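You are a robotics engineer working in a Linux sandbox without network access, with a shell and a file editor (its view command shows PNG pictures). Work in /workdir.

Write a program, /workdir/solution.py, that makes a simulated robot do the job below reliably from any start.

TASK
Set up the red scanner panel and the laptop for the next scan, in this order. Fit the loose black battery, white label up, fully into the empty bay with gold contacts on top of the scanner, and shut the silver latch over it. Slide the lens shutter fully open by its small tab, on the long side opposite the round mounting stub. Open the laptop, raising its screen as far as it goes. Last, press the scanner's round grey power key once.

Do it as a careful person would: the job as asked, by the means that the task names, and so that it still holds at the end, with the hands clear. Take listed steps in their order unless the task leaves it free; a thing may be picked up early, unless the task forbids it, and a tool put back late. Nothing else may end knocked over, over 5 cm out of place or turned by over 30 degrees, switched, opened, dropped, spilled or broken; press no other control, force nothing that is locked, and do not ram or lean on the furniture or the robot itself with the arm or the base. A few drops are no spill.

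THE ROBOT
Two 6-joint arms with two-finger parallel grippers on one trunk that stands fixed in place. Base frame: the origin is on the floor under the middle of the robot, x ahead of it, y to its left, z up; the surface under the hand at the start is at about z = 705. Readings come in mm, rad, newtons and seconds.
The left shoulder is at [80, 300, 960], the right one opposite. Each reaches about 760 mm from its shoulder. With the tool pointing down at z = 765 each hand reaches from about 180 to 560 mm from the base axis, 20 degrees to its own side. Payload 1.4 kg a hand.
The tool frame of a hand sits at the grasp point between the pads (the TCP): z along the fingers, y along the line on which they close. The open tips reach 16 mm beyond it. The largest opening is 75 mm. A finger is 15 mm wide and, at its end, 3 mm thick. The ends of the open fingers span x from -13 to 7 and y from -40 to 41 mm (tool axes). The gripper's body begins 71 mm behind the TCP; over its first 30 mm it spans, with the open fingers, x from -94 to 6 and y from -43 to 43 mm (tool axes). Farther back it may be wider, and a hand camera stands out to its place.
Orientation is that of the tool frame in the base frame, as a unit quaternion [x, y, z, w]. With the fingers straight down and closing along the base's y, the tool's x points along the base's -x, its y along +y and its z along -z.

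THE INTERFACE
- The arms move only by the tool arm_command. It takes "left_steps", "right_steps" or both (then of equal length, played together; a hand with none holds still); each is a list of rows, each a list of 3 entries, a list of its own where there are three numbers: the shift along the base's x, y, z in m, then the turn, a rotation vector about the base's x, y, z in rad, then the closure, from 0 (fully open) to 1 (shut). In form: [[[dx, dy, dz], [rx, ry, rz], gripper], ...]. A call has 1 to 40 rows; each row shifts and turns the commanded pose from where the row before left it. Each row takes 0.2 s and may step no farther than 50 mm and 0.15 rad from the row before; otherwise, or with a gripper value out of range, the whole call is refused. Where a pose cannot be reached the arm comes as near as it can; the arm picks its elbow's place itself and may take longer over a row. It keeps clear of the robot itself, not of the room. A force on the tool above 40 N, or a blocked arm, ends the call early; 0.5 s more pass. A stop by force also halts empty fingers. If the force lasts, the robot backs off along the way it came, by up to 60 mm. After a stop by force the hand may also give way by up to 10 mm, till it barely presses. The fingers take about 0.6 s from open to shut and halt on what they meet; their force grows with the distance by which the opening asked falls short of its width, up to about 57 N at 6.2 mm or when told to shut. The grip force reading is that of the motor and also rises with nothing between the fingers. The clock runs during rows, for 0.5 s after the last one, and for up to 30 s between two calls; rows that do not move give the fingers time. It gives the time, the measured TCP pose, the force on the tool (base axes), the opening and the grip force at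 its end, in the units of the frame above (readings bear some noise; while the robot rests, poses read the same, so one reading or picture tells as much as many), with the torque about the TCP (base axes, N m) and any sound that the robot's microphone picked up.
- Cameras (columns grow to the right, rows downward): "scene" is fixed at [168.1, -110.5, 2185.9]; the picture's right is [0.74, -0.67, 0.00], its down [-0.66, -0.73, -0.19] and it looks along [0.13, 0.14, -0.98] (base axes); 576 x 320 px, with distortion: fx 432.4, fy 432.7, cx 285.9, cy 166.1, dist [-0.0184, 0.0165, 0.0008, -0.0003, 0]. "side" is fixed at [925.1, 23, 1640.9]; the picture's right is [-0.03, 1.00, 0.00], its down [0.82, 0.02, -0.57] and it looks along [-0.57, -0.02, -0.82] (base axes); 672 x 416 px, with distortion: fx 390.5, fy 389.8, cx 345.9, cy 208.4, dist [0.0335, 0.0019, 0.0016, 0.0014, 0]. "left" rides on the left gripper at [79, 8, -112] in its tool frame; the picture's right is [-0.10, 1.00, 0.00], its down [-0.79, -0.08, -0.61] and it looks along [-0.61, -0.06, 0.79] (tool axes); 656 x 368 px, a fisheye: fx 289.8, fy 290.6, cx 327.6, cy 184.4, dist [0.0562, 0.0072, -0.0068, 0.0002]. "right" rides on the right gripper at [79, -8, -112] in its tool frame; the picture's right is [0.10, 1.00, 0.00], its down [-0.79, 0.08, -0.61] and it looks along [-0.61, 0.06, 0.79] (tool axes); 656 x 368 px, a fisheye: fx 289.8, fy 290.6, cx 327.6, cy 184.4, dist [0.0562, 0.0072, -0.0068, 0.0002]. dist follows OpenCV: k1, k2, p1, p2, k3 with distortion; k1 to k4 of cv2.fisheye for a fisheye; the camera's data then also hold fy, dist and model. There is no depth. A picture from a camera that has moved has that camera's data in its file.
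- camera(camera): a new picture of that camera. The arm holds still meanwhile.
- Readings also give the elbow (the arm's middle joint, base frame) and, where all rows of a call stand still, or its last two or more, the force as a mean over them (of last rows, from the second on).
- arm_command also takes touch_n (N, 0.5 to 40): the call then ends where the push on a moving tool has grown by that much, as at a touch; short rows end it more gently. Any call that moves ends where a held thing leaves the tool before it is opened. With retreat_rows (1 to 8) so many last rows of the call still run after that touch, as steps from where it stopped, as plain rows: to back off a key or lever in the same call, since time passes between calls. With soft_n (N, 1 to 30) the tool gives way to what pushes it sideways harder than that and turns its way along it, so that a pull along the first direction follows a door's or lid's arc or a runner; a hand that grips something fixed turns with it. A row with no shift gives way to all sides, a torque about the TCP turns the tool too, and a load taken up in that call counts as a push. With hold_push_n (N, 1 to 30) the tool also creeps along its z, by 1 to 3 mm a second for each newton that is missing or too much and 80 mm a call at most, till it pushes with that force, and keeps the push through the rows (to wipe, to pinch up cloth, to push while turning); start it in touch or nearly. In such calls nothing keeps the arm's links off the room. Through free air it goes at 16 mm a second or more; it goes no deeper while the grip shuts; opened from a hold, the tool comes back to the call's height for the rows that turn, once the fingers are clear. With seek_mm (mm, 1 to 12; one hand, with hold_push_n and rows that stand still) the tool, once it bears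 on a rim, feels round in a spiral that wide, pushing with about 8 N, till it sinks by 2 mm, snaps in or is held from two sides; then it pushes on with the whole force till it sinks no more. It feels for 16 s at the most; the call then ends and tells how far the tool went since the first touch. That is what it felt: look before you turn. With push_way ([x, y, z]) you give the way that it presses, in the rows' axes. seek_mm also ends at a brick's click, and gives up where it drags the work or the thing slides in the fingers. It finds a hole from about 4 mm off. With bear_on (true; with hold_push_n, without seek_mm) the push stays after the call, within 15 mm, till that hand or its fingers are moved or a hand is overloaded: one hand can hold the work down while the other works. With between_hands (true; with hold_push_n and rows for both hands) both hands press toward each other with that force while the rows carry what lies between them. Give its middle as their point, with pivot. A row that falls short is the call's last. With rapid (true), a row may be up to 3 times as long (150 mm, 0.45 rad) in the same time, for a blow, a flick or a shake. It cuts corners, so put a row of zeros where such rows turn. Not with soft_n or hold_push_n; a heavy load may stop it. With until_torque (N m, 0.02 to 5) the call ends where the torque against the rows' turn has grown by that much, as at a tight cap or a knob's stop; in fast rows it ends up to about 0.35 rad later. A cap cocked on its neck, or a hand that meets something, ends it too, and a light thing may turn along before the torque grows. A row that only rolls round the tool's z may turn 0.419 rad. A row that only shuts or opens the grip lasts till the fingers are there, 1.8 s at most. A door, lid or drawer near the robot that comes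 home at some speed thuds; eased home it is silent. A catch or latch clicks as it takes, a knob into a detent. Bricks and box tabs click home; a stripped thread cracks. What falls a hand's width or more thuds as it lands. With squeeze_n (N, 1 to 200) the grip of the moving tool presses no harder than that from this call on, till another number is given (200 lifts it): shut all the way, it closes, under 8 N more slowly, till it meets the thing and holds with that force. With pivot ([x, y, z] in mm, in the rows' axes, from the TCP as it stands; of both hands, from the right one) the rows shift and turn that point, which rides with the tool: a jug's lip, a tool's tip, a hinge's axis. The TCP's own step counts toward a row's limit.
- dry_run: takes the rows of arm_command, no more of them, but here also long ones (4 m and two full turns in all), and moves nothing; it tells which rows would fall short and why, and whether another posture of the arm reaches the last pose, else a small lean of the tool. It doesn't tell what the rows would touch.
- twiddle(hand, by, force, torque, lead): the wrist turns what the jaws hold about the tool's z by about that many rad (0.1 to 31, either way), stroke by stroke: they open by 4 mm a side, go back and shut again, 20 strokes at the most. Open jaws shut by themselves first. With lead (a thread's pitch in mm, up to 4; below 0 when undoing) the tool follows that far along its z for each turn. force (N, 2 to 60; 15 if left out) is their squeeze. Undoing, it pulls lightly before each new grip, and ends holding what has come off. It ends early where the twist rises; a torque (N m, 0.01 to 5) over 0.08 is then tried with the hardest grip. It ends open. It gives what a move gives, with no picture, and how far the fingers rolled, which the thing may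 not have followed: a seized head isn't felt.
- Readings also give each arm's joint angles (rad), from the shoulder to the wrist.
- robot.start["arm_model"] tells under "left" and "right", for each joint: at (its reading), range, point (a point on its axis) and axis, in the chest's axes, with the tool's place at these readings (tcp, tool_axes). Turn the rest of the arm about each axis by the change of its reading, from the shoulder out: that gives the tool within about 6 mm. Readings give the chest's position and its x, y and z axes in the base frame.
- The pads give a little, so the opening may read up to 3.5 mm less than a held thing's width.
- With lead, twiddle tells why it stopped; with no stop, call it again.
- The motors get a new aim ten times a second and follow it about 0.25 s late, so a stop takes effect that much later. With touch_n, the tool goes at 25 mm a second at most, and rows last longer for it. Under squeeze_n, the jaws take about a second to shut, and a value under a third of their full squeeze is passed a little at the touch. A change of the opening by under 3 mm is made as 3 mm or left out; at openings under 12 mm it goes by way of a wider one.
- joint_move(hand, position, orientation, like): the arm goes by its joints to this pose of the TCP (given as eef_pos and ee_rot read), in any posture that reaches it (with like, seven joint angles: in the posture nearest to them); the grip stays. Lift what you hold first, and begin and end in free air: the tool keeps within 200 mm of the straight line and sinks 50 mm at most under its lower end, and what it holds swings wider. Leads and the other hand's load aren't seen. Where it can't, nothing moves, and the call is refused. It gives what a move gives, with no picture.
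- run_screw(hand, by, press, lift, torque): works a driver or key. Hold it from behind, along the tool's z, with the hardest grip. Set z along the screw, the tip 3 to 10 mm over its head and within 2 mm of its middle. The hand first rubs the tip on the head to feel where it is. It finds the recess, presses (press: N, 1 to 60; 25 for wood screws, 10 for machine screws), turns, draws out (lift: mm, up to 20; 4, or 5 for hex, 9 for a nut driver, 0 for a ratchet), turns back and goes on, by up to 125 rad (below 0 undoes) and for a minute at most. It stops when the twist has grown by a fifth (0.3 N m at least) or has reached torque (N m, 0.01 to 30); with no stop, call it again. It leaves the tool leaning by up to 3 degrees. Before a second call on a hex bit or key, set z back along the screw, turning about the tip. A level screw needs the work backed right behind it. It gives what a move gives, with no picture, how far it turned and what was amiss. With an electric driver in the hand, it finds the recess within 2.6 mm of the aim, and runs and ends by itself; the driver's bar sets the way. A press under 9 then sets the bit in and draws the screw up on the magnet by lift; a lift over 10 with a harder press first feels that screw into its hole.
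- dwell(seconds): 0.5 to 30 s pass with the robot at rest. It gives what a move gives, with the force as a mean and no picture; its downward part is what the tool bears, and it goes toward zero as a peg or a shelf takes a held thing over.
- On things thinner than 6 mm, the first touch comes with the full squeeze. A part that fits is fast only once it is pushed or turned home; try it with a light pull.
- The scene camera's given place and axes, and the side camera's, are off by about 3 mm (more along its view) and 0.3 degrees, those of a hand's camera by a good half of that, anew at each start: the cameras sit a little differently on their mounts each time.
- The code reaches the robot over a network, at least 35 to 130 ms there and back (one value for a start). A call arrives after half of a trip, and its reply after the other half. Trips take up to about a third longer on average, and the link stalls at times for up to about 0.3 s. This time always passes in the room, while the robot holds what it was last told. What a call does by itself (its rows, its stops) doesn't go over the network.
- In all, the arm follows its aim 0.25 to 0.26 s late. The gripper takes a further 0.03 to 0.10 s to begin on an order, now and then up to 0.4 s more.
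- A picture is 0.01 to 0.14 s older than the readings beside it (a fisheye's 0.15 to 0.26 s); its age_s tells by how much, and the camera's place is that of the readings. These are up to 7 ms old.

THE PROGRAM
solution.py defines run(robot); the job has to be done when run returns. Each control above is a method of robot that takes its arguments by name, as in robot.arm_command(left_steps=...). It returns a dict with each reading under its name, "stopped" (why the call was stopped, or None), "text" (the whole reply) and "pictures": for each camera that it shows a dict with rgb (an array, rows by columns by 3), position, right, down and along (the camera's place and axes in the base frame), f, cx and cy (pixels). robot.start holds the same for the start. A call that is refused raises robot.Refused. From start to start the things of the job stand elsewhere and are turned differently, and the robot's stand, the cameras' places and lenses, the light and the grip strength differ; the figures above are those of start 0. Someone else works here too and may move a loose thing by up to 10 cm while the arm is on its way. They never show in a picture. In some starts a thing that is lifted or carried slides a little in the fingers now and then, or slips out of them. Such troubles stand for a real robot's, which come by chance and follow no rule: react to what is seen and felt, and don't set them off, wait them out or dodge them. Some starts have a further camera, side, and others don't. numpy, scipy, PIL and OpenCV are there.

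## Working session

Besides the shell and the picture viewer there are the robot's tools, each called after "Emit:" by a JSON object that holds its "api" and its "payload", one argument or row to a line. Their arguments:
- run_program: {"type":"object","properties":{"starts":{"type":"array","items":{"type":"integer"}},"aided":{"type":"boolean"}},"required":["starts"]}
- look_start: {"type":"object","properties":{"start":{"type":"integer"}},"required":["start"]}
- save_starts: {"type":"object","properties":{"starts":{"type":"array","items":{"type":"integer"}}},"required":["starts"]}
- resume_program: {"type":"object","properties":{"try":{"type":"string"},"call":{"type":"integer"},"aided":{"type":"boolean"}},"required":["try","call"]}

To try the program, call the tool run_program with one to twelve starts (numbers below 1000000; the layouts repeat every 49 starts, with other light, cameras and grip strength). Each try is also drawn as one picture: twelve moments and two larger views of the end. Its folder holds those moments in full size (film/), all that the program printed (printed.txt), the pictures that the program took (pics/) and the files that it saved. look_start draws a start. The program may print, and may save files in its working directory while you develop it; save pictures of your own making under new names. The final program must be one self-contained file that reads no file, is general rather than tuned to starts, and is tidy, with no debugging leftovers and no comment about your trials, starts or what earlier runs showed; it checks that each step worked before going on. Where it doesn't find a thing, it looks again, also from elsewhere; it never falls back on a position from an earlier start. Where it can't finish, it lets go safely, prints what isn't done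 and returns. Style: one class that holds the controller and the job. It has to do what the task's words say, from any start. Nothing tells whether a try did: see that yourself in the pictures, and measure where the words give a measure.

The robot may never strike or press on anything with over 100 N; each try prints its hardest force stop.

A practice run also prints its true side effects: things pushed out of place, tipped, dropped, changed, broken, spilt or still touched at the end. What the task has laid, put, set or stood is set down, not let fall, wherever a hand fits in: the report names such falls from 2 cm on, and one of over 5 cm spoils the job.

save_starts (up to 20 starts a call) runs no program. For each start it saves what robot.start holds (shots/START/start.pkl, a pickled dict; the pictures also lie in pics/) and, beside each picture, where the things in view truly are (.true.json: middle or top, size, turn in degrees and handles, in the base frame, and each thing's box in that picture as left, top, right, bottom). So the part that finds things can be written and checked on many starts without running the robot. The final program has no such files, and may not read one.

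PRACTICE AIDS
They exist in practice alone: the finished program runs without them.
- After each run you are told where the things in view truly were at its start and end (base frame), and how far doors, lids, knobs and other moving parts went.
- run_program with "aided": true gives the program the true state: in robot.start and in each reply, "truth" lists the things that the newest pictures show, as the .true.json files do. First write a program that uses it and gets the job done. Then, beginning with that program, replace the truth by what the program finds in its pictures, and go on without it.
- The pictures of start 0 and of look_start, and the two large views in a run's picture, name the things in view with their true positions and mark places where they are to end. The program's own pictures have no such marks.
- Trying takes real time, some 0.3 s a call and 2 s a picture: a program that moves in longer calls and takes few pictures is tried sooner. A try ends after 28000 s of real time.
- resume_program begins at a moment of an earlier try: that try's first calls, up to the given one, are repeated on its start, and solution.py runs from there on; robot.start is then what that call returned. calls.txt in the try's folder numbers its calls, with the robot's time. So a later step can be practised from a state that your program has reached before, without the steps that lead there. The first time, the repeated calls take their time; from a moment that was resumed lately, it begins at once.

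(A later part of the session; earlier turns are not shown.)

```bash
cd /workdir; cat tools/vis.py; cat tools/ba.py; cat tools/truth.py; cat tools/mont.py; cat tools/zoom.py; cat tools/ortho.py; cat tools/mk.sh
```

```text
import numpy as np, cv2, json, pickle, glob, sys
sys.path.insert(0,'/workdir/tools')
from kin import *
from truth import truth
def camR(c):
    U,_,V=np.linalg.svd(np.array([c['right'],c['down'],c['along']],float).T); return U@V
def T4(R=np.eye(3),p=(0,0,0)):
    T=np.eye(4); T[:3,:3]=R; T[:3,3]=p; return T
def camT(c): return T4(camR(c),c['position'])
def app(T,P): return np.asarray(P,float)@T[:3,:3].T+T[:3,3]
inv=np.linalg.inv
def proj(c,Q):
    x,y,z=Q[...,0],Q[...,1],Q[...,2]; k=c['dist']
    if c['model']=='fisheye':
        r=np.hypot(x,y)+1e-9; t=np.arctan2(r,z); t2=np.minimum(t*t,2.5)
        s=t*(1+t2*(k[0]+t2*(k[1]+t2*(k[2]+t2*k[3]))))/r; u,v=x*s,y*s
    else:
        z=np.maximum(z,1); a,b=x/z,y/z; r2=np.minimum(a*a+b*b,3); s=1+r2*(k[0]+r2*(k[1]+r2*k[4]))
        u=a*s+2*k[2]*a*b+k[3]*(r2+2*a*a); v=b*s+k[2]*(r2+2*b*b)+2*k[3]*a*b
    return np.stack([c['f']*u+c['cx'],c['fy']*v+c['cy']],-1)
def rays(c,uv):
    K=np.array([[c['f'],0,c['cx']],[0,c['fy'],c['cy']],[0,0,1]]); uv=np.asarray(uv,float).reshape(-1,1,2)
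    n=(cv2.fisheye.undistortPoints(uv,K,np.array(c['dist'],float)) if c['model']=='fisheye' else cv2.undistortPoints(uv,K,np.array(c['dist'],float))).reshape(-1,2)
    d=np.c_[n,np.ones(len(n))]; return d/np.linalg.norm(d,axis=1)[:,None]
def loadpic(f):
    c=json.load(open(f[:-4]+'.json')); c['rgb']=cv2.imread(f)[...,::-1].copy(); return c
def samp(im,uv):
    sh=uv.shape[:-1]; m=uv.reshape(-1,2).astype(np.float32); n=len(m); pad=(-n)%1024
    m=np.r_[m,np.zeros((pad,2),np.float32)].reshape(-1,1024,2)
    o=cv2.remap(im,m,None,cv2.INTER_LINEAR,borderMode=cv2.BORDER_CONSTANT); return o.reshape((-1,)+im.shape[2:])[:n].reshape(sh+im.shape[2:])
def scanT(t): return T4(Rz(np.radians(t['yaw'])),[t['centre'][0],t['centre'][1],705])
def delta(v): return T4(rv(v[3:]),v[:3])
from vis import *
from scipy.optimize import least_squares
from scipy.sparse import lil_matrix
def seg(a,b,inside,ch,step=6,name=''):
    a,b=np.array(a,float),np.array(b,float); n=step
    t=(np.arange(n)+.5)/n; P=a+t[:,None]*(b-a); d=(b-a)/np.linalg.norm(b-a)
    return dict(P=P,T=np.tile(d,(n,1)),I=np.tile(np.array(inside,float),(n,1)),ch=[ch]*n,name=[name]*n)
def circ(c,r,ch,n=12,name=''):
    a=np.arange(n)*2*np.pi/n; e=np.c_[np.cos(a),np.sin(a),0*a]
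    return dict(P=np.array(c)+r*e,T=np.c_[-np.sin(a),np.cos(a),0*a],I=-e,ch=[ch]*n,name=[name]*n)
P0=dict(x0=-22,x1=117,L=160,zt=72,z0=72,kx=-39.6,ky1=-81.9,ky2=-121.9,kz=71,kr=9,gx=-44.6,gy=137,gz=69.3,gp=5.5,gw=1.9,gl=5.5,sx0=-14,sx1=108,sy=150,sr=2.3,sz=72,xr=-23,zr=76,yr=60,cy=0)
def model(p):
    g=type('P',(),p); F=[]
    F.append(seg([g.x0,-150,g.z0],[g.x0,45,g.z0],[1,0,0],'red',24,'in'))
    F.append(seg([g.xr,70,g.zr],[g.xr,148,g.zr],[1,0,0],'red',12,'rim'))
    F.append(seg([g.x1,-152,g.zt],[g.x1,152,g.zt],[-1,0,0],'red',36,'out'))
    for s in(1,-1):
        F.append(seg([-12,s*g.L+g.cy,g.zt],[110,s*g.L+g.cy,g.zt],[0,-s,0],'red',16,'end%d'%s))
        for x in (g.sx0,g.sx1): F.append(circ([x,s*g.sy+g.cy,g.sz],g.sr,'screw',6,'screw'))
    F.append(circ([g.kx,g.ky1,g.kz],g.kr,'green',12,'green')); F.append(circ([g.kx,g.ky2,g.kz],g.kr,'grey',12,'grey'))
    for k in range(-2,3):
        x=g.gx+k*g.gp
        for s in (1,-1):
            F.append(seg([x-1,g.gy+s*g.gl,g.gz],[x+1,g.gy+s*g.gl,g.gz],[0,-s,0],'gold',1,'gold'))
            if abs(k)==2 and s*k>0: F.append(seg([x+s*g.gw,g.gy-4,g.gz],[x+s*g.gw,g.gy+4,g.gz],[-s,0,0],'gold',3,'gold'))
    return {k:np.concatenate([f[k] for f in F]) for k in F[0]}
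def chans(rgb):
    f=cv2.GaussianBlur(rgb.astype(np.float32),(0,0),0.7); R,G,B=f[...,0],f[...,1],f[...,2]
    return dict(red=R-G,green=G-R,grey=(R+G+B)/3,gold=R,screw=-R,lum=(R+G+B)/3)
def gmask(c,E,w):
    m=np.zeros(c['rgb'].shape[:2],np.uint8)
    prof=[(16,-5,2),(6,-13,3.5),(-14,-30,6.5),(-31,-47,14),(-52,-80,23),(-72,-93,25)]
    for s in(1,-1):
        for a,b in zip(prof,prof[1:]):
            Q=[[x,s*(w/2+y),z] for z,x0,t in(a,b) for x in(7,x0) for y in(0,t)]
            cv2.fillConvexPoly(m,cv2.convexHull(np.round(proj(c,app(inv(E),Q))).astype(np.int32)),1)
    for y in range(-48,48,8):
        Q=[[x,yy,z] for x in(7,-60) for yy in(y,y+8) for z in(-63,-110)]
        cv2.fillConvexPoly(m,cv2.convexHull(np.round(proj(c,app(inv(E),Q))).astype(np.int32)),1)
    yy,xx=np.mgrid[:m.shape[0],:m.shape[1]]; m[np.hypot(xx-c['cx'],yy-c['cy'])>326]=1
    m[:1]=m[-1:]=1; m[:,:1]=m[:,-1:]=1
    return cv2.dilate(m,np.ones((11,11),np.uint8))
def hits(o,P,lo,hi):
    d=P-o; d[np.abs(d)<1e-9]=1e-9; a=(np.array(lo)-o)/d; b=(np.array(hi)-o)/d
    t0=np.minimum(a,b).max(1); t1=np.maximum(a,b).min(1); return (t0<t1)&(t0<0.995)&(t1>0)
def assoc(v,M,rng,only=None):
    c,T=v['c'],v['T']; Ti=inv(T); o=T[:3,3]
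    uv=proj(c,app(Ti,M['P'])); t=proj(c,app(Ti,M['P']+.3*M['T']))-uv; t/=np.linalg.norm(t,axis=1)[:,None]
    n=np.c_[-t[:,1],t[:,0]]; ins=proj(c,app(Ti,M['P']+.3*M['I']))-uv; sc=(n*ins).sum(1); n*=-np.sign(sc)[:,None]
    ok=(samp(1-v['m'],uv)>0)&(app(Ti,M['P'])[:,2]>10)&(np.abs(sc)>0.05)
    ok&=~hits(o,M['P'],[-54,44,60],[10,61,120])
    ok&=~((M['name']=='end1')&(o[1]>150))&~((M['name']=='end-1')&(o[1]<-150))
    if only: ok&=np.isin(M['ch'],only)
    s=np.arange(-rng-2,rng+2.1,.5); G=uv[:,None,None]+n[:,None,None]*s[None,:,None,None]+t[:,None,None]*np.array([-1,0,1])[None,None,:,None]
    pr=np.zeros(G.shape[:2],np.float32)
    for ch in set(M['ch']): k=M['ch']==ch; pr[k]=samp(v['ch'][ch],G[k]).mean(2)
    lum=samp(v['ch']['lum'],G[:,:,1]); free=samp(1-v['m'],G[:,:,1])>0
    g=(pr[:,:-4]-pr[:,4:])*free[:,2:-2]; gn=g/(lum[:,:-4]+lum[:,4:]+20); ss=s[2:-2]
    k=np.argmax(g,1); i=np.arange(len(k)); ok&=(k>0)&(k<len(ss)-1); k=np.clip(k,1,len(ss)-2)
    a,b,d=g[i,k-1],g[i,k],g[i,k+1]; off=ss[k]+.5*.5*(a-d)/np.minimum(a-2*b+d,-1e-6)
    ok&=(gn[i,k]>0.05)&(a>0)&(d>0)
    return ok,uv+n*off[:,None],n
def fitpose(v,M,ranges):
    for rng,only in ranges:
        ok,tg,n=assoc(v,M,rng,only); T0=v['T']; 
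        def f(x):
            T=T0@delta(x); D=inv(v['Tp'])@T
            return np.r_[((proj(v['c'],app(inv(T),M['P'][ok]))-tg[ok])*n[ok]).sum(1),D[:3,3]/30,Rot.from_matrix(D[:3,:3]).as_rotvec()/0.1]
        r=least_squares(f,np.zeros(6),loss='cauchy',f_scale=max(rng/6,.5),x_scale=[1,1,1,.01,.01,.01]); v['T']=T0@delta(r.x); v['res']=r.fun[:-6]
def views(run,maxt=1e9):
    L=pickle.load(open(f'/workdir/runs/{run}/log.pkl','rb')); s=int(run.split('start')[1]); S=scanT(truth(s)['red scanner panel']); out=[]; rd=None
    for r in L:
        if 't' in r: rd=r
        for h,c in r['pictures'].items():
            if h not in('left','right') or rd['t']>maxt: continue
            Tt=T4(Rot.from_quat(rd[h+'_ee_rot']).as_matrix(),rd[h+'_eef_pos']); E=inv(Tt)@camT(c); T=inv(S)@camT(c)
            out.append(dict(c=c,T=T,Tp=T.copy(),E=E,S=S,h=h,rd=rd,run=run,m=gmask(c,E,rd[h+'_width']),ch=chans(c['rgb'])))
    return out
def draw(v,M,k=1):
    im=cv2.resize((255*(v['c']['rgb'][...,::-1]/255.)**.6).astype(np.uint8),None,fx=k,fy=k,interpolation=cv2.INTER_CUBIC)
    ok,tg,n=assoc(v,M,3); uv=proj(v['c'],app(inv(v['T']),M['P']))
    for p,o in zip(uv,ok): cv2.circle(im,tuple(np.round(((p+.5)*k-.5)*8).astype(int).clip(-1e5,1e5).astype(int).tolist()),8,(0,255,0) if o else (255,128,0),-1,cv2.LINE_AA,3)
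    return im
if __name__=='__main__':
    from mont import mont
    V=views('004_start10')+views('009_start2')+views('009_start25'); M=model(P0)
    for v in V: fitpose(v,M,[(40,['red','green']),(20,['red','green']),(8,['red','green']),(4,None),(3,None)])
    V=[v for v in V if (np.abs(v['res'])<1.5).sum()>60]; print(len(V))
    free=[k for k in P0 if k not in('kx','ky1','kz','L','yr')]; p=dict(P0)
    for it in range(3):
        M=model(p); A=[assoc(v,M,3) for v in V]; n=[a[0].sum() for a in A]
        def f(x):
            q=dict(p); q.update(zip(free,x[:len(free)])); Pm=model(q)['P']; o=[]
            for i,(v,(ok,tg,nn)) in enumerate(zip(V,A)):
                T=v['T']@delta(x[len(free)+6*i:][:6]); o.append(((proj(v['c'],app(inv(T),Pm[ok]))-tg[ok])*nn[ok]).sum(1))
            return np.concatenate(o)
        Sp=lil_matrix((sum(n),len(free)+6*len(V))); Sp[:,:len(free)]=1; r0=0
        for i,k in enumerate(n): Sp[r0:r0+k,len(free)+6*i:len(free)+6*i+6]=1; r0+=k
        r=least_squares(f,np.r_[[p[k] for k in free],np.zeros(6*len(V))],jac_sparsity=Sp,loss='cauchy',f_scale=.4,x_scale='jac',max_nfev=25)
        p.update(zip(free,r.x)); 
        for i,v in enumerate(V): v['T']=v['T']@delta(r.x[len(free)+6*i:][:6])
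        print({k:round(float(x),2) for k,x in p.items()},np.median(np.abs(r.fun)))
    names=np.concatenate([M['name'][a[0]] for a in A])
    for k in sorted(set(names)): print(k,(names==k).sum(),np.round(np.median(r.fun[names==k]),2),np.round(np.median(np.abs(r.fun[names==k])),2))
    M=model(p); mont([draw(v,M) for v in V[2::6]],3,'/workdir/v/a.png')
    for v in V: v.pop('ch')
    pickle.dump((p,V),open('/workdir/v/ba.pkl','wb'))
import json,pickle,numpy as np,glob
def truth(s):
    T={}
    for f in glob.glob(f'/workdir/shots/{s}/pics/000_*.true.json'):
        for t in json.load(open(f))['things']: T[t['name']]=t
    return T
def Rz(a): c,s=np.cos(a),np.sin(a); return np.array([[c,-s,0],[s,c,0],[0,0,1]])
import sys,cv2,numpy as np
def mont(files,cols,out,scale=1.0,labels=None):
    ims=[cv2.imread(f) if isinstance(f,str) else f for f in files]
    h=max(i.shape[0] for i in ims);w=max(i.shape[1] for i in ims)
    rows=(len(ims)+cols-1)//cols
    M=np.zeros((rows*h,cols*w,3),np.uint8)
    for k,i in enumerate(ims):
        i=i.copy()
        if labels: cv2.putText(i,str(labels[k]),(4,16),cv2.FONT_HERSHEY_SIMPLEX,0.5,(0,255,255),1)
        M[k//cols*h:k//cols*h+i.shape[0],k%cols*w:k%cols*w+i.shape[1]]=i
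    if scale!=1: M=cv2.resize(M,None,fx=scale,fy=scale,interpolation=cv2.INTER_AREA if scale<1 else cv2.INTER_CUBIC)
    cv2.imwrite(out,M)
if __name__=='__main__':
    mont(sys.argv[4:],int(sys.argv[2]),sys.argv[1],float(sys.argv[3]),[f.split('/')[-3]+'/'+f.split('/')[-1] if f.count('/')>=2 else f for f in sys.argv[4:]])
import sys,cv2,numpy as np
sys.path.insert(0,'/workdir/tools')
from mont import mont
def z(f,x0,y0,w,h,k=4,g=0.5):
    im=cv2.imread(f) if isinstance(f,str) else f
    cr=im[y0:y0+h,x0:x0+w]; cr=(255*(cr/255.)**g).astype(np.uint8)
    return cv2.resize(cr,None,fx=k,fy=k,interpolation=cv2.INTER_CUBIC)
from vis import *
# average top view of the scanner at a given height over all fixed-camera pictures
import sys
out=[]
for z in (70,76):
    xs=np.arange(-140,160,0.5); ys=np.arange(180,-180,-0.5); X,Y=np.meshgrid(xs,ys); P=np.stack([X,Y,X*0+z],-1); acc=[]
    for s in range(60):
        d=pickle.load(open(f'/workdir/shots/{s}/start.pkl','rb')); S=scanT(truth(s)['red scanner panel'])
        for c in ('scene',):
            c=d['pictures'][c]; acc.append(samp(c['rgb'],proj(c,app(inv(camT(c))@S,P))))
    m=np.median(acc,0); m=(255*(m/255)**0.6).astype(np.uint8)[...,::-1].copy()
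    for x in range(-140,160,20): cv2.line(m,((x+140)*2,0),((x+140)*2,8),(255,0,0)); cv2.putText(m,str(x),((x+140)*2-10,20),0,0.3,(255,0,0))
    for y in range(-160,180,20): cv2.line(m,(0,(180-y)*2),(8,(180-y)*2),(255,0,0)); cv2.putText(m,str(y),(10,(180-y)*2+3),0,0.3,(255,0,0))
    out.append(m)
cv2.imwrite('/workdir/v/a.png',np.hstack(out))
#!/bin/bash
# build an experiment into solution.py
cd /workdir; (sed '/^if __name__/,$d' tools/kin.py; cat tools/explib.py; cat $1) > solution.py
```

View /workdir/start0/pics/000_side.png

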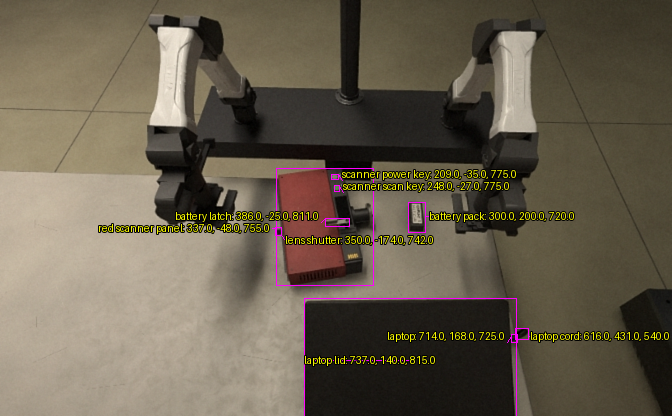

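View /workdir/start0/pics/000_scene.png

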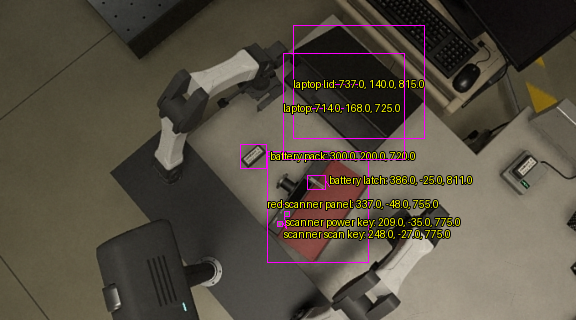

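```bash
cd /workdir; cat shots/0/pics/000_scene.true.json | head -c 3500; echo; cat exp/e5.py; cat tools/tab.py; python3 tools/tab.py | head -60
```

```text
{"time_s": 0.0, "things": [{"name": "red scanner panel", "centre": [337.0, -48.0, 755.0], "size": [241.0, 320.0, 100.0], "yaw": -78.0, "tilt": 0, "foot_top_z": [705.0, 804.0], "box": [267, 151, 368, 262]}, {"name": "battery latch", "centre": [386.0, -25.0, 811.0], "handles": [[387.0, -32.0, 815.0]], "moves": "turns", "axis": [0.0, 0.0, -1.0], "pivot": [379.0, 6.0, 804.0], "now": 90.0, "shut_open": [0.0, 90.0], "box": [307, 175, 325, 189]}, {"name": "lens shutter", "centre": [350.0, -174.0, 742.0], "handles": [[377.0, -177.0, 742.0]], "moves": "slides", "axis": [0.98, 0.21, 0.0], "now": 0.0, "shut_open": [0.0, 34.0]}, {"name": "laptop lid", "centre": [737.0, 140.0, 815.0], "handles": [[622.0, 134.0, 881.0]], "moves": "turns", "axis": [-0.05, 1.0, 0.0], "pivot": [853.0, 145.0, 745.0], "now": 30.0, "shut_open": [0.0, 110.0], "box": [293, 25, 424, 138]}, {"name": "scanner power key", "centre": [209.0, -35.0, 775.0], "handles": [[209.0, -35.0, 776.0]], "moves": "slides", "axis": [0.0, 0.0, -1.0], "now": -0.0, "shut_open": [0.0, 2.0], "box": [277, 221, 282, 226]}, {"name": "battery pack", "centre": [300.0, 200.0, 720.0], "size": [38.0, 84.0, 30.0], "yaw": -90.0, "tilt": 0, "foot_top_z": [705.0, 735.0], "box": [240, 144, 266, 168]}, {"name": "scanner scan key", "centre": [248.0, -27.0, 775.0], "handles": [[248.0, -27.0, 776.0]], "moves": "slides", "axis": [0.0, 0.0, -1.0], "now": -0.0, "shut_open": [0.0, 2.0], "box": [284, 211, 289, 216]}, {"name": "laptop space key", "centre": [698.0, 196.0, 738.0], "handles": [[698.0, 196.0, 740.0]], "moves": "slides", "axis": [0.0, 0.0, -1.0], "now": -0.0, "shut_open": [0.0, 2.0]}, {"name":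 "laptop", "centre": [714.0, 168.0, 725.0], "size": [471.0, 288.0, 39.0], "yaw": -87.0, "tilt": 0, "foot_top_z": [705.0, 744.0], "box": [283, 53, 404, 159]}, {"name": "laptop escape key", "centre": [788.0, 316.0, 738.0], "handles": [[788.0, 316.0, 740.0]], "moves": "slides", "axis": [0.0, 0.0, -1.0], "now": -0.0, "shut_open": [0.0, 2.0]}, {"name": "laptop cord", "centre": [616.0, 431.0, 540.0], "corners": [[663.0, 411.0, 463.0], [590.0, 446.0, 499.0], [590.0, 445.0, 471.0], [637.0, 397.0, 739.0]], "top_z": 740.0}, {"name": "laptop enter key", "centre": [742.0, 60.0, 738.0], "handles": [[742.0, 60.0, 740.0]], "moves": "slides", "axis": [0.0, 0.0, -1.0], "now": -0.0, "shut_open": [0.0, 2.0]}]}
def run(robot):
    x=X(robot); rng=np.random.default_rng(1)
    sc=x.T['red scanner panel']; S=Rz(np.radians(sc['yaw'])); c=np.array([sc['centre'][0],sc['centre'][1],705])
    for h in ('right','left'):
        s=1 if h=='left' else -1
        home=x.cmd[h]; n=0
        goq(x,h,[330,s*480,950],tool(s*30,10))
        if h=='right': goq(x,'left',[330,480,950],tool(30,10))
        for k in range(3000):
            tgt=c+S@[[-44,110,70],[-44,60,70],[-44,-90,70],[110,10,70]][n%4]
            R=tool(rng.uniform(-180,180),rng.uniform(-15,30),rng.uniform(-15,15))
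            p=tgt-R[:,2]*rng.uniform(65,130)+rng.normal(0,8,3)
            cam=p+R@[79,0,-112]
            q=ik(h,p,R)
            if margin(q)<0.08 or p[2]<850 or cam[0]<220 or p[0]<260: continue
            goq(x,h,p,R,g=[0,0.5,1][n%3]); x.pic(h); n+=1
            if n==12: break
        if h=='right': goq(x,h,[330,-480,950],tool(-30,10))
    h='left'
    b=np.array(x.T['battery pack']['centre'])
    goq(x,h,[330,330,900],tool(0,0),g=0)
    for p,R in [(b+[10,90,70],tool(-70,25)),(b+[40,70,50],tool(-60,40)),(b+[60,80,60],tool(-100,20)),(b+[0,0,70],tool(0,0))]:
        if margin(ik(h,p,R))>0.02: goq(x,h,p,R); x.pic(h)
        else: print('skip',p)
    t=np.array(x.T['lens shutter']['handles'][0])
    for p,R in [(t+[0,50,90],tool(-70,20)),(t+[0,40,30],tool(-80,25)),(t+[-30,40,30],tool(-20,15))]:
        if margin(ik(h,p,R))>0.02: goq(x,h,p,R); x.pic(h)
        else: print('skip',p)
    goq(x,h,[400,250,950],tool(-20,20))
    goq(x,h,[400,120,950],tool(0,0))
    for p,R in [([400,-40,960],tool(70,50)),([370,-60,920],tool(70,55)),([430,-60,930],tool(80,45))]:
        if margin(ik('right',np.array(p,float),R))>0.02: goq(x,'right',p,R,g=0); x.pic('right')
        else: print('skip',p)
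    x.save()
import json,pickle,numpy as np
for s in range(60):
    d=pickle.load(open(f'shots/{s}/start.pkl','rb'))
    T={}
    for c in d['pictures']:
        try:
            for t in json.load(open(f'shots/{s}/pics/000_{c}.true.json'))['things']: T[t['name']]=t
        except Exception as e: print(e)
    sc=T['red scanner panel'];b=T['battery pack'];l=T['laptop'];lid=T['laptop lid'];la=T['battery latch'];sh=T['lens shutter']
    print(s,'side' if 'side' in d['pictures'] else '----','sc',sc['centre'],sc['size'],sc['yaw'],'bat',b['centre'],b['size'],b['yaw'],b['tilt'],'lap',l['centre'],l['yaw'],'lid',lid['now'],lid['shut_open'],lid['handles'][0],'lat',la['now'],la['axis'][2],'sh',sh['now'],sh['axis'], len(T))
0 side sc [337.0, -48.0, 755.0] [241.0, 320.0, 100.0] -78.0 bat [300.0, 200.0, 720.0] [38.0, 84.0, 30.0] -90.0 0 lap [714.0, 168.0, 725.0] -87.0 lid 30.0 [0.0, 110.0] [622.0, 134.0, 881.0] lat 90.0 -1.0 sh 0.0 [0.98, 0.21, 0.0] 12
1 side sc [310.0, -102.0, 755.0] [241.0, 320.0, 100.0] 108.0 bat [300.0, 200.0, 720.0] [38.0, 84.0, 30.0] -90.0 0 lap [714.0, 168.0, 725.0] -87.0 lid 30.0 [0.0, 110.0] [622.0, 134.0, 881.0] lat 90.0 -1.0 sh 0.0 [-0.95, -0.31, 0.0] 11
2 side sc [351.0, -140.0, 755.0] [241.0, 320.0, 100.0] 96.0 bat [300.0, 250.0, 720.0] [38.0, 84.0, 30.0] -90.0 0 lap [714.0, 218.0, 725.0] -87.0 lid 30.0 [0.0, 110.0] [622.0, 184.0, 881.0] lat 90.0 -1.0 sh 0.0 [-0.99, -0.11, 0.0] 10
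3 side sc [323.0, -22.0, 755.0] [241.0, 320.0, 100.0] 147.0 bat [495.0, 141.0, 720.0] [38.0, 84.0, 30.0] -135.0 0 lap [765.0, -173.0, 725.0] -132.0 lid 30.0 [0.0, 110.0] [676.0, -133.0, 881.0] lat 90.0 -1.0 sh 0.0 [-0.54, -0.84, 0.0] 10
4 side sc [346.0, -79.0, 755.0] [241.0, 320.0, 100.0] -169.0 bat [250.0, 250.0, 720.0] [38.0, 84.0, 30.0] -90.0 0 lap [664.0, 218.0, 725.0] -87.0 lid 30.0 [0.0, 110.0] [572.0, 184.0, 881.0] lat 90.0 -1.0 sh 0.0 [0.19, -0.98, 0.0] 12
5 side sc [298.0, -113.0, 755.0] [241.0, 320.0, 100.0] 1.0 bat [250.0, 200.0, 720.0] [38.0, 84.0, 30.0] -90.0 0 lap [664.0, 168.0, 725.0] -87.0 lid 30.0 [0.0, 110.0] [572.0, 134.0, 881.0] lat 90.0 -1.0 sh 0.0 [-0.02, 1.0, 0.0] 12
6 side sc [336.0, -163.0, 755.0] [241.0, 320.0, 100.0] 25.0 bat [300.0, 150.0, 720.0] [38.0, 84.0, 30.0] -90.0 0 lap [714.0, 118.0, 725.0] -87.0 lid 30.0 [0.0, 110.0] [622.0, 84.0, 881.0] lat 90.0 -1.0 sh 0.0 [-0.42, 0.91, 0.0] 11
7 side sc [321.0, -169.0, 755.0] [241.0, 320.0, 100.0] -9.0 bat [250.0, 200.0, 720.0] [38.0, 84.0, 30.0] -90.0 0 lap [664.0, 168.0, 725.0] -87.0 lid 30.0 [0.0, 110.0] [572.0, 134.0, 881.0] lat 90.0 -1.0 sh 0.0 [0.17, 0.99, 0.0] 12
8 side sc [630.0, -183.0, 755.0] [241.0, 320.0, 100.0] 77.0 bat [350.0, -150.0, 720.0] [38.0, 84.0, 30.0] 0.0 0 lap [382.0, 264.0, 725.0] 3.0 lid 30.0 [0.0, 110.0] [416.0, 172.0, 881.0] lat 90.0 -1.0 sh 0.0 [-0.98, 0.22, 0.0] 15
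9 side sc [360.0, -159.0, 755.0] [241.0, 320.0, 100.0] 179.0 bat [300.0, 200.0, 720.0] [38.0, 84.0, 30.0] -90.0 0 lap [714.0, 168.0, 725.0] -87.0 lid 30.0 [0.0, 110.0] [622.0, 134.0, 881.0] lat 90.0 -1.0 sh 0.0 [-0.01, -1.0, 0.0] 10
10 side sc [375.0, 6.0, 755.0] [241.0, 320.0, 100.0] 0.0 bat [300.0, 200.0, 720.0] [38.0, 84.0, 30.0] -90.0 0 lap [714.0, 168.0, 725.0] -87.0 lid 30.0 [0.0, 110.0] [622.0, 134.0, 881.0] lat 90.0 -1.0 sh 0.0 [0.0, 1.0, 0.0] 12
11 side sc [299.0, -149.0, 755.0] [241.0, 320.0, 100.0] -26.0 bat [250.0, 150.0, 720.0] [38.0, 84.0, 30.0] -90.0 0 lap [664.0, 118.0, 725.0] -87.0 lid 30.0 [0.0, 110.0] [572.0, 84.0, 881.0] lat 90.0 -1.0 sh 0.0 [0.44, 0.9, 0.0] 12
12 side sc [322.0, -55.0, 755.0] [241.0, 320.0, 100.0] 28.0 bat [300.0, 250.0, 720.0] [38.0, 84.0, 30.0] -90.0 0 lap [714.0, 218.0, 725.0] -87.0 lid 30.0 [0.0, 110.0] [622.0, 184.0, 881.0] lat 90.0 -1.0 sh 0.0 [-0.48, 0.88, 0.0] 12
13 side sc [345.0, -104.0, 755.0] [241.0, 320.0, 100.0] 118.0 bat [300.0, 200.0, 720.0] [38.0, 84.0, 30.0] -90.0 0 lap [714.0, 168.0, 725.0] -87.0 lid 30.0 [0.0, 110.0] [622.0, 134.0, 881.0] lat 90.0 -1.0 sh 0.0 [-0.88, -0.47, 0.0] 12
14 side sc [427.0, 122.0, 755.0] [241.0, 320.0, 100.0] -136.0 bat [212.0, 283.0, 720.0] [38.0, 84.0, 30.0] -45.0 0 lap [527.0, 553.0, 725.0] -42.0 lid 30.0 [0.0, 110.0] [486.0, 464.0, 881.0] lat 90.0 -1.0 sh 0.0 [0.7, -0.72, 0.0] 11
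15 side sc [286.0, -70.0, 755.0] [241.0, 320.0, 100.0] -21.0 bat [300.0, 200.0, 720.0] [38.0, 84.0, 30.0] -90.0 0 lap [714.0, 168.0, 725.0] -87.0 lid 30.0 [0.0, 110.0] [622.0, 134.0, 881.0] lat 90.0 -1.0 sh 0.0 [0.36, 0.93, 0.0] 10
16 side sc [355.0, -22.0, 755.0] [241.0, 320.0, 100.0] 110.0 bat [300.0, 200.0, 720.0] [38.0, 84.0, 30.0] -90.0 0 lap [714.0, 168.0, 725.0] -87.0 lid 30.0 [0.0, 110.0] [622.0, 134.0, 881.0] lat 90.0 -1.0 sh 0.0 [-0.94, -0.34, 0.0] 12
17 side sc [613.0, -125.0, 755.0] [241.0, 320.0, 100.0] 178.0 bat [350.0, -150.0, 720.0] [38.0, 84.0, 30.0] 0.0 0 lap [382.0, 264.0, 725.0] 3.0 lid 30.0 [0.0, 110.0] [416.0, 172.0, 881.0] lat 90.0 -1.0 sh 0.0 [-0.03, -1.0, 0.0] 15
18 side sc [711.0, -145.0, 755.0] [241.0, 320.0, 100.0] -162.0 bat [450.0, -150.0, 720.0] [38.0, 84.0, 30.0] 0.0 0 lap [482.0, 264.0, 725.0] 3.0 lid 30.0 [0.0, 110.0] [516.0, 172.0, 881.0] lat 90.0 -1.0 sh 0.0 [0.3, -0.95, 0.0] 13
19 side sc [404.0, 114.0, 755.0] [241.0, 320.0, 100.0] 91.0 bat [212.0, 283.0, 720.0] [38.0, 84.0, 30.0] -45.0 0 lap [527.0, 553.0, 725.0] -42.0 lid 30.0 [0.0, 110.0] [486.0, 464.0, 881.0] lat 90.0 -1.0 sh 0.0 [-1.0, -0.02, 0.0] 11
20 side sc [371.0, -200.0, 755.0] [241.0, 320.0, 100.0] 157.0 bat [300.0, 200.0, 720.0] [38.0, 84.0, 30.0] -90.0 0 lap [714.0, 168.0, 725.0] -87.0 lid 30.0 [0.0, 110.0] [622.0, 134.0, 881.0] lat 90.0 -1.0 sh 0.0 [-0.4, -0.92, 0.0] 13
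21 side sc [348.0, -18.0, 755.0] [241.0, 320.0, 100.0] 90.0 bat [300.0, 200.0, 720.0] [38.0, 84.0, 30.0] -90.0 0 lap [714.0, 168.0, 725.0] -87.0 lid 30.0 [0.0, 110.0] [622.0, 134.0, 881.0] lat 90.0 -1.0 sh 0.0 [-1.0, 0.01, 0.0] 12
22 side sc [299.0, -51.0, 755.0] [241.0, 320.0, 100.0] -22.0 bat [300.0, 300.0, 720.0] [38.0, 84.0, 30.0] -90.0 0 lap [714.0, 268.0, 725.0] -87.0 lid 30.0 [0.0, 110.0] [622.0, 234.0, 881.0] lat 90.0 -1.0 sh 0.0 [0.37, 0.93, 0.0] 11
23 side sc [328.0, -100.0, 755.0] [241.0, 320.0, 100.0] -34.0 bat [300.0, 200.0, 720.0] [38.0, 84.0, 30.0] -90.0 0 lap [714.0, 168.0, 725.0] -87.0 lid 30.0 [0.0, 110.0] [622.0, 134.0, 881.0] lat 90.0 -1.0 sh 0.0 [0.55, 0.83, 0.0] 10
24 side sc [481.0, 19.0, 755.0] [241.0, 320.0, 100.0] 121.0 bat [212.0, 283.0, 720.0] [38.0, 84.0, 30.0] -45.0 0 lap [527.0, 553.0, 725.0] -42.0 lid 30.0 [0.0, 110.0] [486.0, 464.0, 881.0] lat 90.0 -1.0 sh 0.0 [-0.85, -0.52, 0.0] 11
25 side sc [349.0, -71.0, 755.0] [241.0, 320.0, 100.0] 91.0 bat [300.0, 200.0, 720.0] [38.0, 84.0, 30.0] -90.0 0 lap [714.0, 168.0, 725.0] -87.0 lid 30.0 [0.0, 110.0] [622.0, 134.0, 881.0] lat 90.0 -1.0 sh 0.0 [-1.0, -0.02, 0.0] 12
26 side sc [341.0, -87.0, 755.0] [241.0, 320.0, 100.0] -140.0 bat [300.0, 200.0, 720.0] [38.0, 84.0, 30.0] -90.0 0 lap [714.0, 168.0, 725.0] -87.0 lid 30.0 [0.0, 110.0] [622.0, 134.0, 881.0] lat 90.0 -1.0 sh 0.0 [0.65, -0.76, 0.0] 12
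27 side sc [668.0, -145.0, 755.0] [241.0, 320.0, 100.0] 12.0 bat [450.0, -150.0, 720.0] [38.0, 84.0, 30.0] 0.0 0 lap [482.0, 264.0, 725.0] 3.0 lid 30.0 [0.0, 110.0] [516.0, 172.0, 881.0] lat 90.0 -1.0 sh 0.0 [-0.2, 0.98, 0.0] 13
28 side sc [312.0, -233.0, 755.0] [241.0, 320.0, 100.0] -5.0 bat [300.0, 150.0, 720.0] [38.0, 84.0, 30.0] -90.0 0 lap [714.0, 118.0, 725.0] -87.0 lid 30.0 [0.0, 110.0] [622.0, 84.0, 881.0] lat 90.0 -1.0 sh 0.0 [0.1, 1.0, 0.0] 11
29 side sc [701.0, -149.0, 755.0] [241.0, 320.0, 100.0] 164.0 bat [450.0, -150.0, 720.0] [38.0, 84.0, 30.0] 0.0 0 lap [482.0, 264.0, 725.0] 3.0 lid 30.0 [0.0, 110.0] [516.0, 172.0, 881.0] lat 90.0 -1.0 sh 0.0 [-0.27, -0.96, 0.0] 14
30 side sc [399.0, 76.0, 755.0] [241.0, 320.0, 100.0] -111.0 bat [212.0, 283.0, 720.0] [38.0, 84.0, 30.0] -45.0 0 lap [527.0, 553.0, 725.0] -42.0 lid 30.0 [0.0, 110.0] [486.0, 464.0, 881.0] lat 90.0 -1.0 sh 0.0 [0.93, -0.36, 0.0] 11
31 side sc [339.0, -122.0, 755.0] [241.0, 320.0, 100.0] -163.0 bat [300.0, 200.0, 720.0] [38.0, 84.0, 30.0] -90.0 0 lap [714.0, 168.0, 725.0] -87.0 lid 30.0 [0.0, 110.0] [622.0, 134.0, 881.0] lat 90.0 -1.0 sh 0.0 [0.3, -0.95, 0.0] 11
32 side sc [436.0, 154.0, 755.0] [241.0, 320.0, 100.0] -150.0 bat [212.0, 354.0, 720.0] [38.0, 84.0, 30.0] -45.0 0 lap [527.0, 624.0, 725.0] -42.0 lid 30.0 [0.0, 110.0] [486.0, 535.0, 881.0] lat 90.0 -1.0 sh 0.0 [0.5, -0.86, 0.0] 10
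33 side sc [438.0, 97.0, 755.0] [241.0, 320.0, 100.0] 97.0 bat [212.0, 283.0, 720.0] [38.0, 84.0, 30.0] -45.0 0 lap [527.0, 553.0, 725.0] -42.0 lid 30.0 [0.0, 110.0] [486.0, 464.0, 881.0] lat 90.0 -1.0 sh 0.0 [-0.99, -0.12, 0.0] 11
34 side sc [608.0, -133.0, 755.0] [241.0, 320.0, 100.0] -135.0 bat [350.0, -150.0, 720.0] [38.0, 84.0, 30.0] 0.0 0 lap [382.0, 264.0, 725.0] 3.0 lid 30.0 [0.0, 110.0] [416.0, 172.0, 881.0] lat 90.0 -1.0 sh 0.0 [0.71, -0.71, 0.0] 16
35 side sc [301.0, -31.0, 755.0] [241.0, 320.0, 100.0] -15.0 bat [300.0, 200.0, 720.0] [38.0, 84.0, 30.0] -90.0 0 lap [714.0, 168.0, 725.0] -87.0 lid 30.0 [0.0, 110.0] [622.0, 134.0, 881.0] lat 90.0 -1.0 sh 0.0 [0.26, 0.96, 0.0] 12
36 side sc [603.0, -156.0, 755.0] [241.0, 320.0, 100.0] 162.0 bat [350.0, -150.0, 720.0] [38.0, 84.0, 30.0] 0.0 0 lap [382.0, 264.0, 725.0] 3.0 lid 30.0 [0.0, 110.0] [416.0, 172.0, 881.0] lat 90.0 -1.0 sh 0.0 [-0.31, -0.95, 0.0] 15
37 side sc [351.0, -87.0, 755.0] [241.0, 320.0, 100.0] 147.0 bat [300.0, 250.0, 720.0] [38.0, 84.0, 30.0] -90.0 0 lap [714.0, 218.0, 725.0] -87.0 lid 30.0 [0.0, 110.0] [622.0, 184.0, 881.0] lat 90.0 -1.0 sh 0.0 [-0.54, -0.84, 0.0] 11
38 side sc [373.0, -55.0, 755.0] [241.0, 320.0, 100.0] -12.0 bat [300.0, 200.0, 720.0] [38.0, 84.0, 30.0] -90.0 0 lap [714.0, 168.0, 725.0] -87.0 lid 30.0 [0.0, 110.0] [622.0, 134.0, 881.0] lat 90.0 -1.0 sh 0.0 [0.21, 0.98, 0.0] 12
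39 side sc [462.0, 59.0, 755.0] [241.0, 320.0, 100.0] 103.0 bat [212.0, 283.0, 720.0] [38.0, 84.0, 30.0] -45.0 0 lap [527.0, 553.0, 725.0] -42.0 lid 30.0 [0.0, 110.0] [486.0, 464.0, 881.0] lat 90.0 -1.0 sh 0.0 [-0.98, -0.22, 0.0] 11
40 side sc [364.0, -96.0, 755.0] [241.0, 320.0, 100.0] 29.0 bat [300.0, 200.0, 720.0] [38.0, 84.0, 30.0] -90.0 0 lap [714.0, 168.0, 725.0] -87.0 lid 30.0 [0.0, 110.0] [622.0, 134.0, 881.0] lat 90.0 -1.0 sh 0.0 [-0.48, 0.88, 0.0] 11
41 side sc [308.0, -55.0, 755.0] [241.0, 320.0, 100.0] -4.0 bat [250.0, 200.0, 720.0] [38.0, 84.0, 30.0] -90.0 0 lap [664.0, 168.0, 725.0] -87.0 lid 30.0 [0.0, 110.0] [572.0, 134.0, 881.0] lat 90.0 -1.0 sh 0.0 [0.08, 1.0, 0.0] 12
42 side sc [304.0, -135.0, 755.0] [241.0, 320.0, 100.0] -5.0 bat [300.0, 150.0, 720.0] [38.0, 84.0, 30.0] -90.0 0 lap [714.0, 118.0, 725.0] -87.0 lid 30.0 [0.0, 110.0] [622.0, 84.0, 881.0] lat 90.0 -1.0 sh 0.0 [0.09, 1.0, 0.0] 11
43 side sc [293.0, -74.0, 755.0] [241.0, 320.0, 100.0] -24.0 bat [250.0, 200.0, 720.0] [38.0, 84.0, 30.0] -90.0 0 lap [664.0, 168.0, 725.0] -87.0 lid 30.0 [0.0, 110.0] [572.0, 134.0, 881.0] lat 90.0 -1.0 sh 0.0 [0.41, 0.91, 0.0] 12
44 side sc [325.0, -85.0, 755.0] [241.0, 320.0, 100.0] -24.0 bat [300.0, 150.0, 720.0] [38.0, 84.0, 30.0] -90.0 0 lap [714.0, 118.0, 725.0] -87.0 lid 30.0 [0.0, 110.0] [622.0, 84.0, 881.0] lat 90.0 -1.0 sh 0.0 [0.4, 0.92, 0.0] 11
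45 side sc [330.0, -34.0, 755.0] [241.0, 320.0, 100.0] -78.0 bat [300.0, 300.0, 720.0] [38.0, 84.0, 30.0] -90.0 0 lap [714.0, 268.0, 725.0] -87.0 lid 30.0 [0.0, 110.0] [622.0, 234.0, 881.0] lat 90.0 -1.0 sh 0.0 [0.98, 0.2, 0.0] 11
46 side sc [355.0, -90.0, 755.0] [241.0, 320.0, 100.0] -172.0 bat [300.0, 200.0, 720.0] [38.0, 84.0, 30.0] -90.0 0 lap [714.0, 168.0, 725.0] -87.0 lid 30.0 [0.0, 110.0] [622.0, 134.0, 881.0] lat 90.0 -1.0 sh 0.0 [0.13, -0.99, 0.0] 12
47 side sc [727.0, -144.0, 755.0] [241.0, 320.0, 100.0] -179.0 bat [450.0, -150.0, 720.0] [38.0, 84.0, 30.0] 0.0 0 lap [482.0, 264.0, 725.0] 3.0 lid 30.0 [0.0, 110.0] [516.0, 172.0, 881.0] lat 90.0 -1.0 sh 0.0 [0.02, -1.0, 0.0] 12
48 side sc [311.0, -105.0, 755.0] [241.0, 320.0, 100.0] -98.0 bat [300.0, 200.0, 720.0] [38.0, 84.0, 30.0] -90.0 0 lap [714.0, 168.0, 725.0] -87.0 lid 30.0 [0.0, 110.0] [622.0, 134.0, 881.0] lat 90.0 -1.0 sh 0.0 [0.99, -0.14, 0.0] 12
49 side sc [337.0, -48.0, 755.0] [241.0, 320.0, 100.0] -78.0 bat [300.0, 200.0, 720.0] [38.0, 84.0, 30.0] -90.0 0 lap [714.0, 168.0, 725.0] -87.0 lid 30.0 [0.0, 110.0] [622.0, 134.0, 881.0] lat 90.0 -1.0 sh 0.0 [0.98, 0.21, 0.0] 12
50 side sc [310.0, -102.0, 755.0] [241.0, 320.0, 100.0] 108.0 bat [300.0, 200.0, 720.0] [38.0, 84.0, 30.0] -90.0 0 lap [714.0, 168.0, 725.0] -87.0 lid 30.0 [0.0, 110.0] [622.0, 134.0, 881.0] lat 90.0 -1.0 sh 0.0 [-0.95, -0.31, 0.0] 12
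51 side sc [351.0, -140.0, 755.0] [241.0, 320.0, 100.0] 96.0 bat [300.0, 250.0, 720.0] [38.0, 84.0, 30.0] -90.0 0 lap [714.0, 218.0, 725.0] -87.0 lid 30.0 [0.0, 110.0] [622.0, 184.0, 881.0] lat 90.0 -1.0 sh 0.0 [-0.99, -0.11, 0.0] 10
52 side sc [323.0, -22.0, 755.0] [241.0, 320.0, 100.0] 147.0 bat [495.0, 141.0, 720.0] [38.0, 84.0, 30.0] -135.0 0 lap [765.0, -173.0, 725.0] -132.0 lid 30.0 [0.0, 110.0] [676.0, -133.0, 881.0] lat 90.0 -1.0 sh 0.0 [-0.54, -0.84, 0.0] 10
53 side sc [346.0, -79.0, 755.0] [241.0, 320.0, 100.0] -169.0 bat [250.0, 250.0, 720.0] [38.0, 84.0, 30.0] -90.0 0 lap [664.0, 218.0, 725.0] -87.0 lid 30.0 [0.0, 110.0] [572.0, 184.0, 881.0] lat 90.0 -1.0 sh 0.0 [0.19, -0.98, 0.0] 12
54 side sc [298.0, -113.0, 755.0] [241.0, 320.0, 100.0] 1.0 bat [250.0, 200.0, 720.0] [38.0, 84.0, 30.0] -90.0 0 lap [664.0, 168.0, 725.0] -87.0 lid 30.0 [0.0, 110.0] [572.0, 134.0, 881.0] lat 90.0 -1.0 sh 0.0 [-0.02, 1.0, 0.0] 12
55 side sc [336.0, -163.0, 755.0] [241.0, 320.0, 100.0] 25.0 bat [300.0, 150.0, 720.0] [38.0, 84.0, 30.0] -90.0 0 lap [714.0, 118.0, 725.0] -87.0 lid 30.0 [0.0, 110.0] [622.0, 84.0, 881.0] lat 90.0 -1.0 sh 0.0 [-0.42, 0.91, 0.0] 11
56 side sc [321.0, -169.0, 755.0] [241.0, 320.0, 100.0] -9.0 bat [250.0, 200.0, 720.0] [38.0, 84.0, 30.0] -90.0 0 lap [664.0, 168.0, 725.0] -87.0 lid 30.0 [0.0, 110.0] [572.0, 134.0, 881.0] lat 90.0 -1.0 sh 0.0 [0.17, 0.99, 0.0] 12
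57 side sc [630.0, -183.0, 755.0] [241.0, 320.0, 100.0] 77.0 bat [350.0, -150.0, 720.0] [38.0, 84.0, 30.0] 0.0 0 lap [382.0, 264.0, 725.0] 3.0 lid 30.0 [0.0, 110.0] [416.0, 172.0, 881.0] lat 90.0 -1.0 sh 0.0 [-0.98, 0.22, 0.0] 16
58 side sc [360.0, -159.0, 755.0] [241.0, 320.0, 100.0] 179.0 bat [300.0, 200.0, 720.0] [38.0, 84.0, 30.0] -90.0 0 lap [714.0, 168.0, 725.0] -87.0 lid 30.0 [0.0, 110.0] [622.0, 134.0, 881.0] lat 90.0 -1.0 sh 0.0 [-0.01, -1.0, 0.0] 10
59 side sc [375.0, 6.0, 755.0] [241.0, 320.0, 100.0] 0.0 bat [300.0, 200.0, 720.0] [38.0, 84.0, 30.0] -90.0 0 lap [714.0, 168.0, 725.0] -87.0 lid 30.0 [0.0, 110.0] [622.0, 134.0, 881.0] lat 90.0 -1.0 sh 0.0 [0.0, 1.0, 0.0] 12
```

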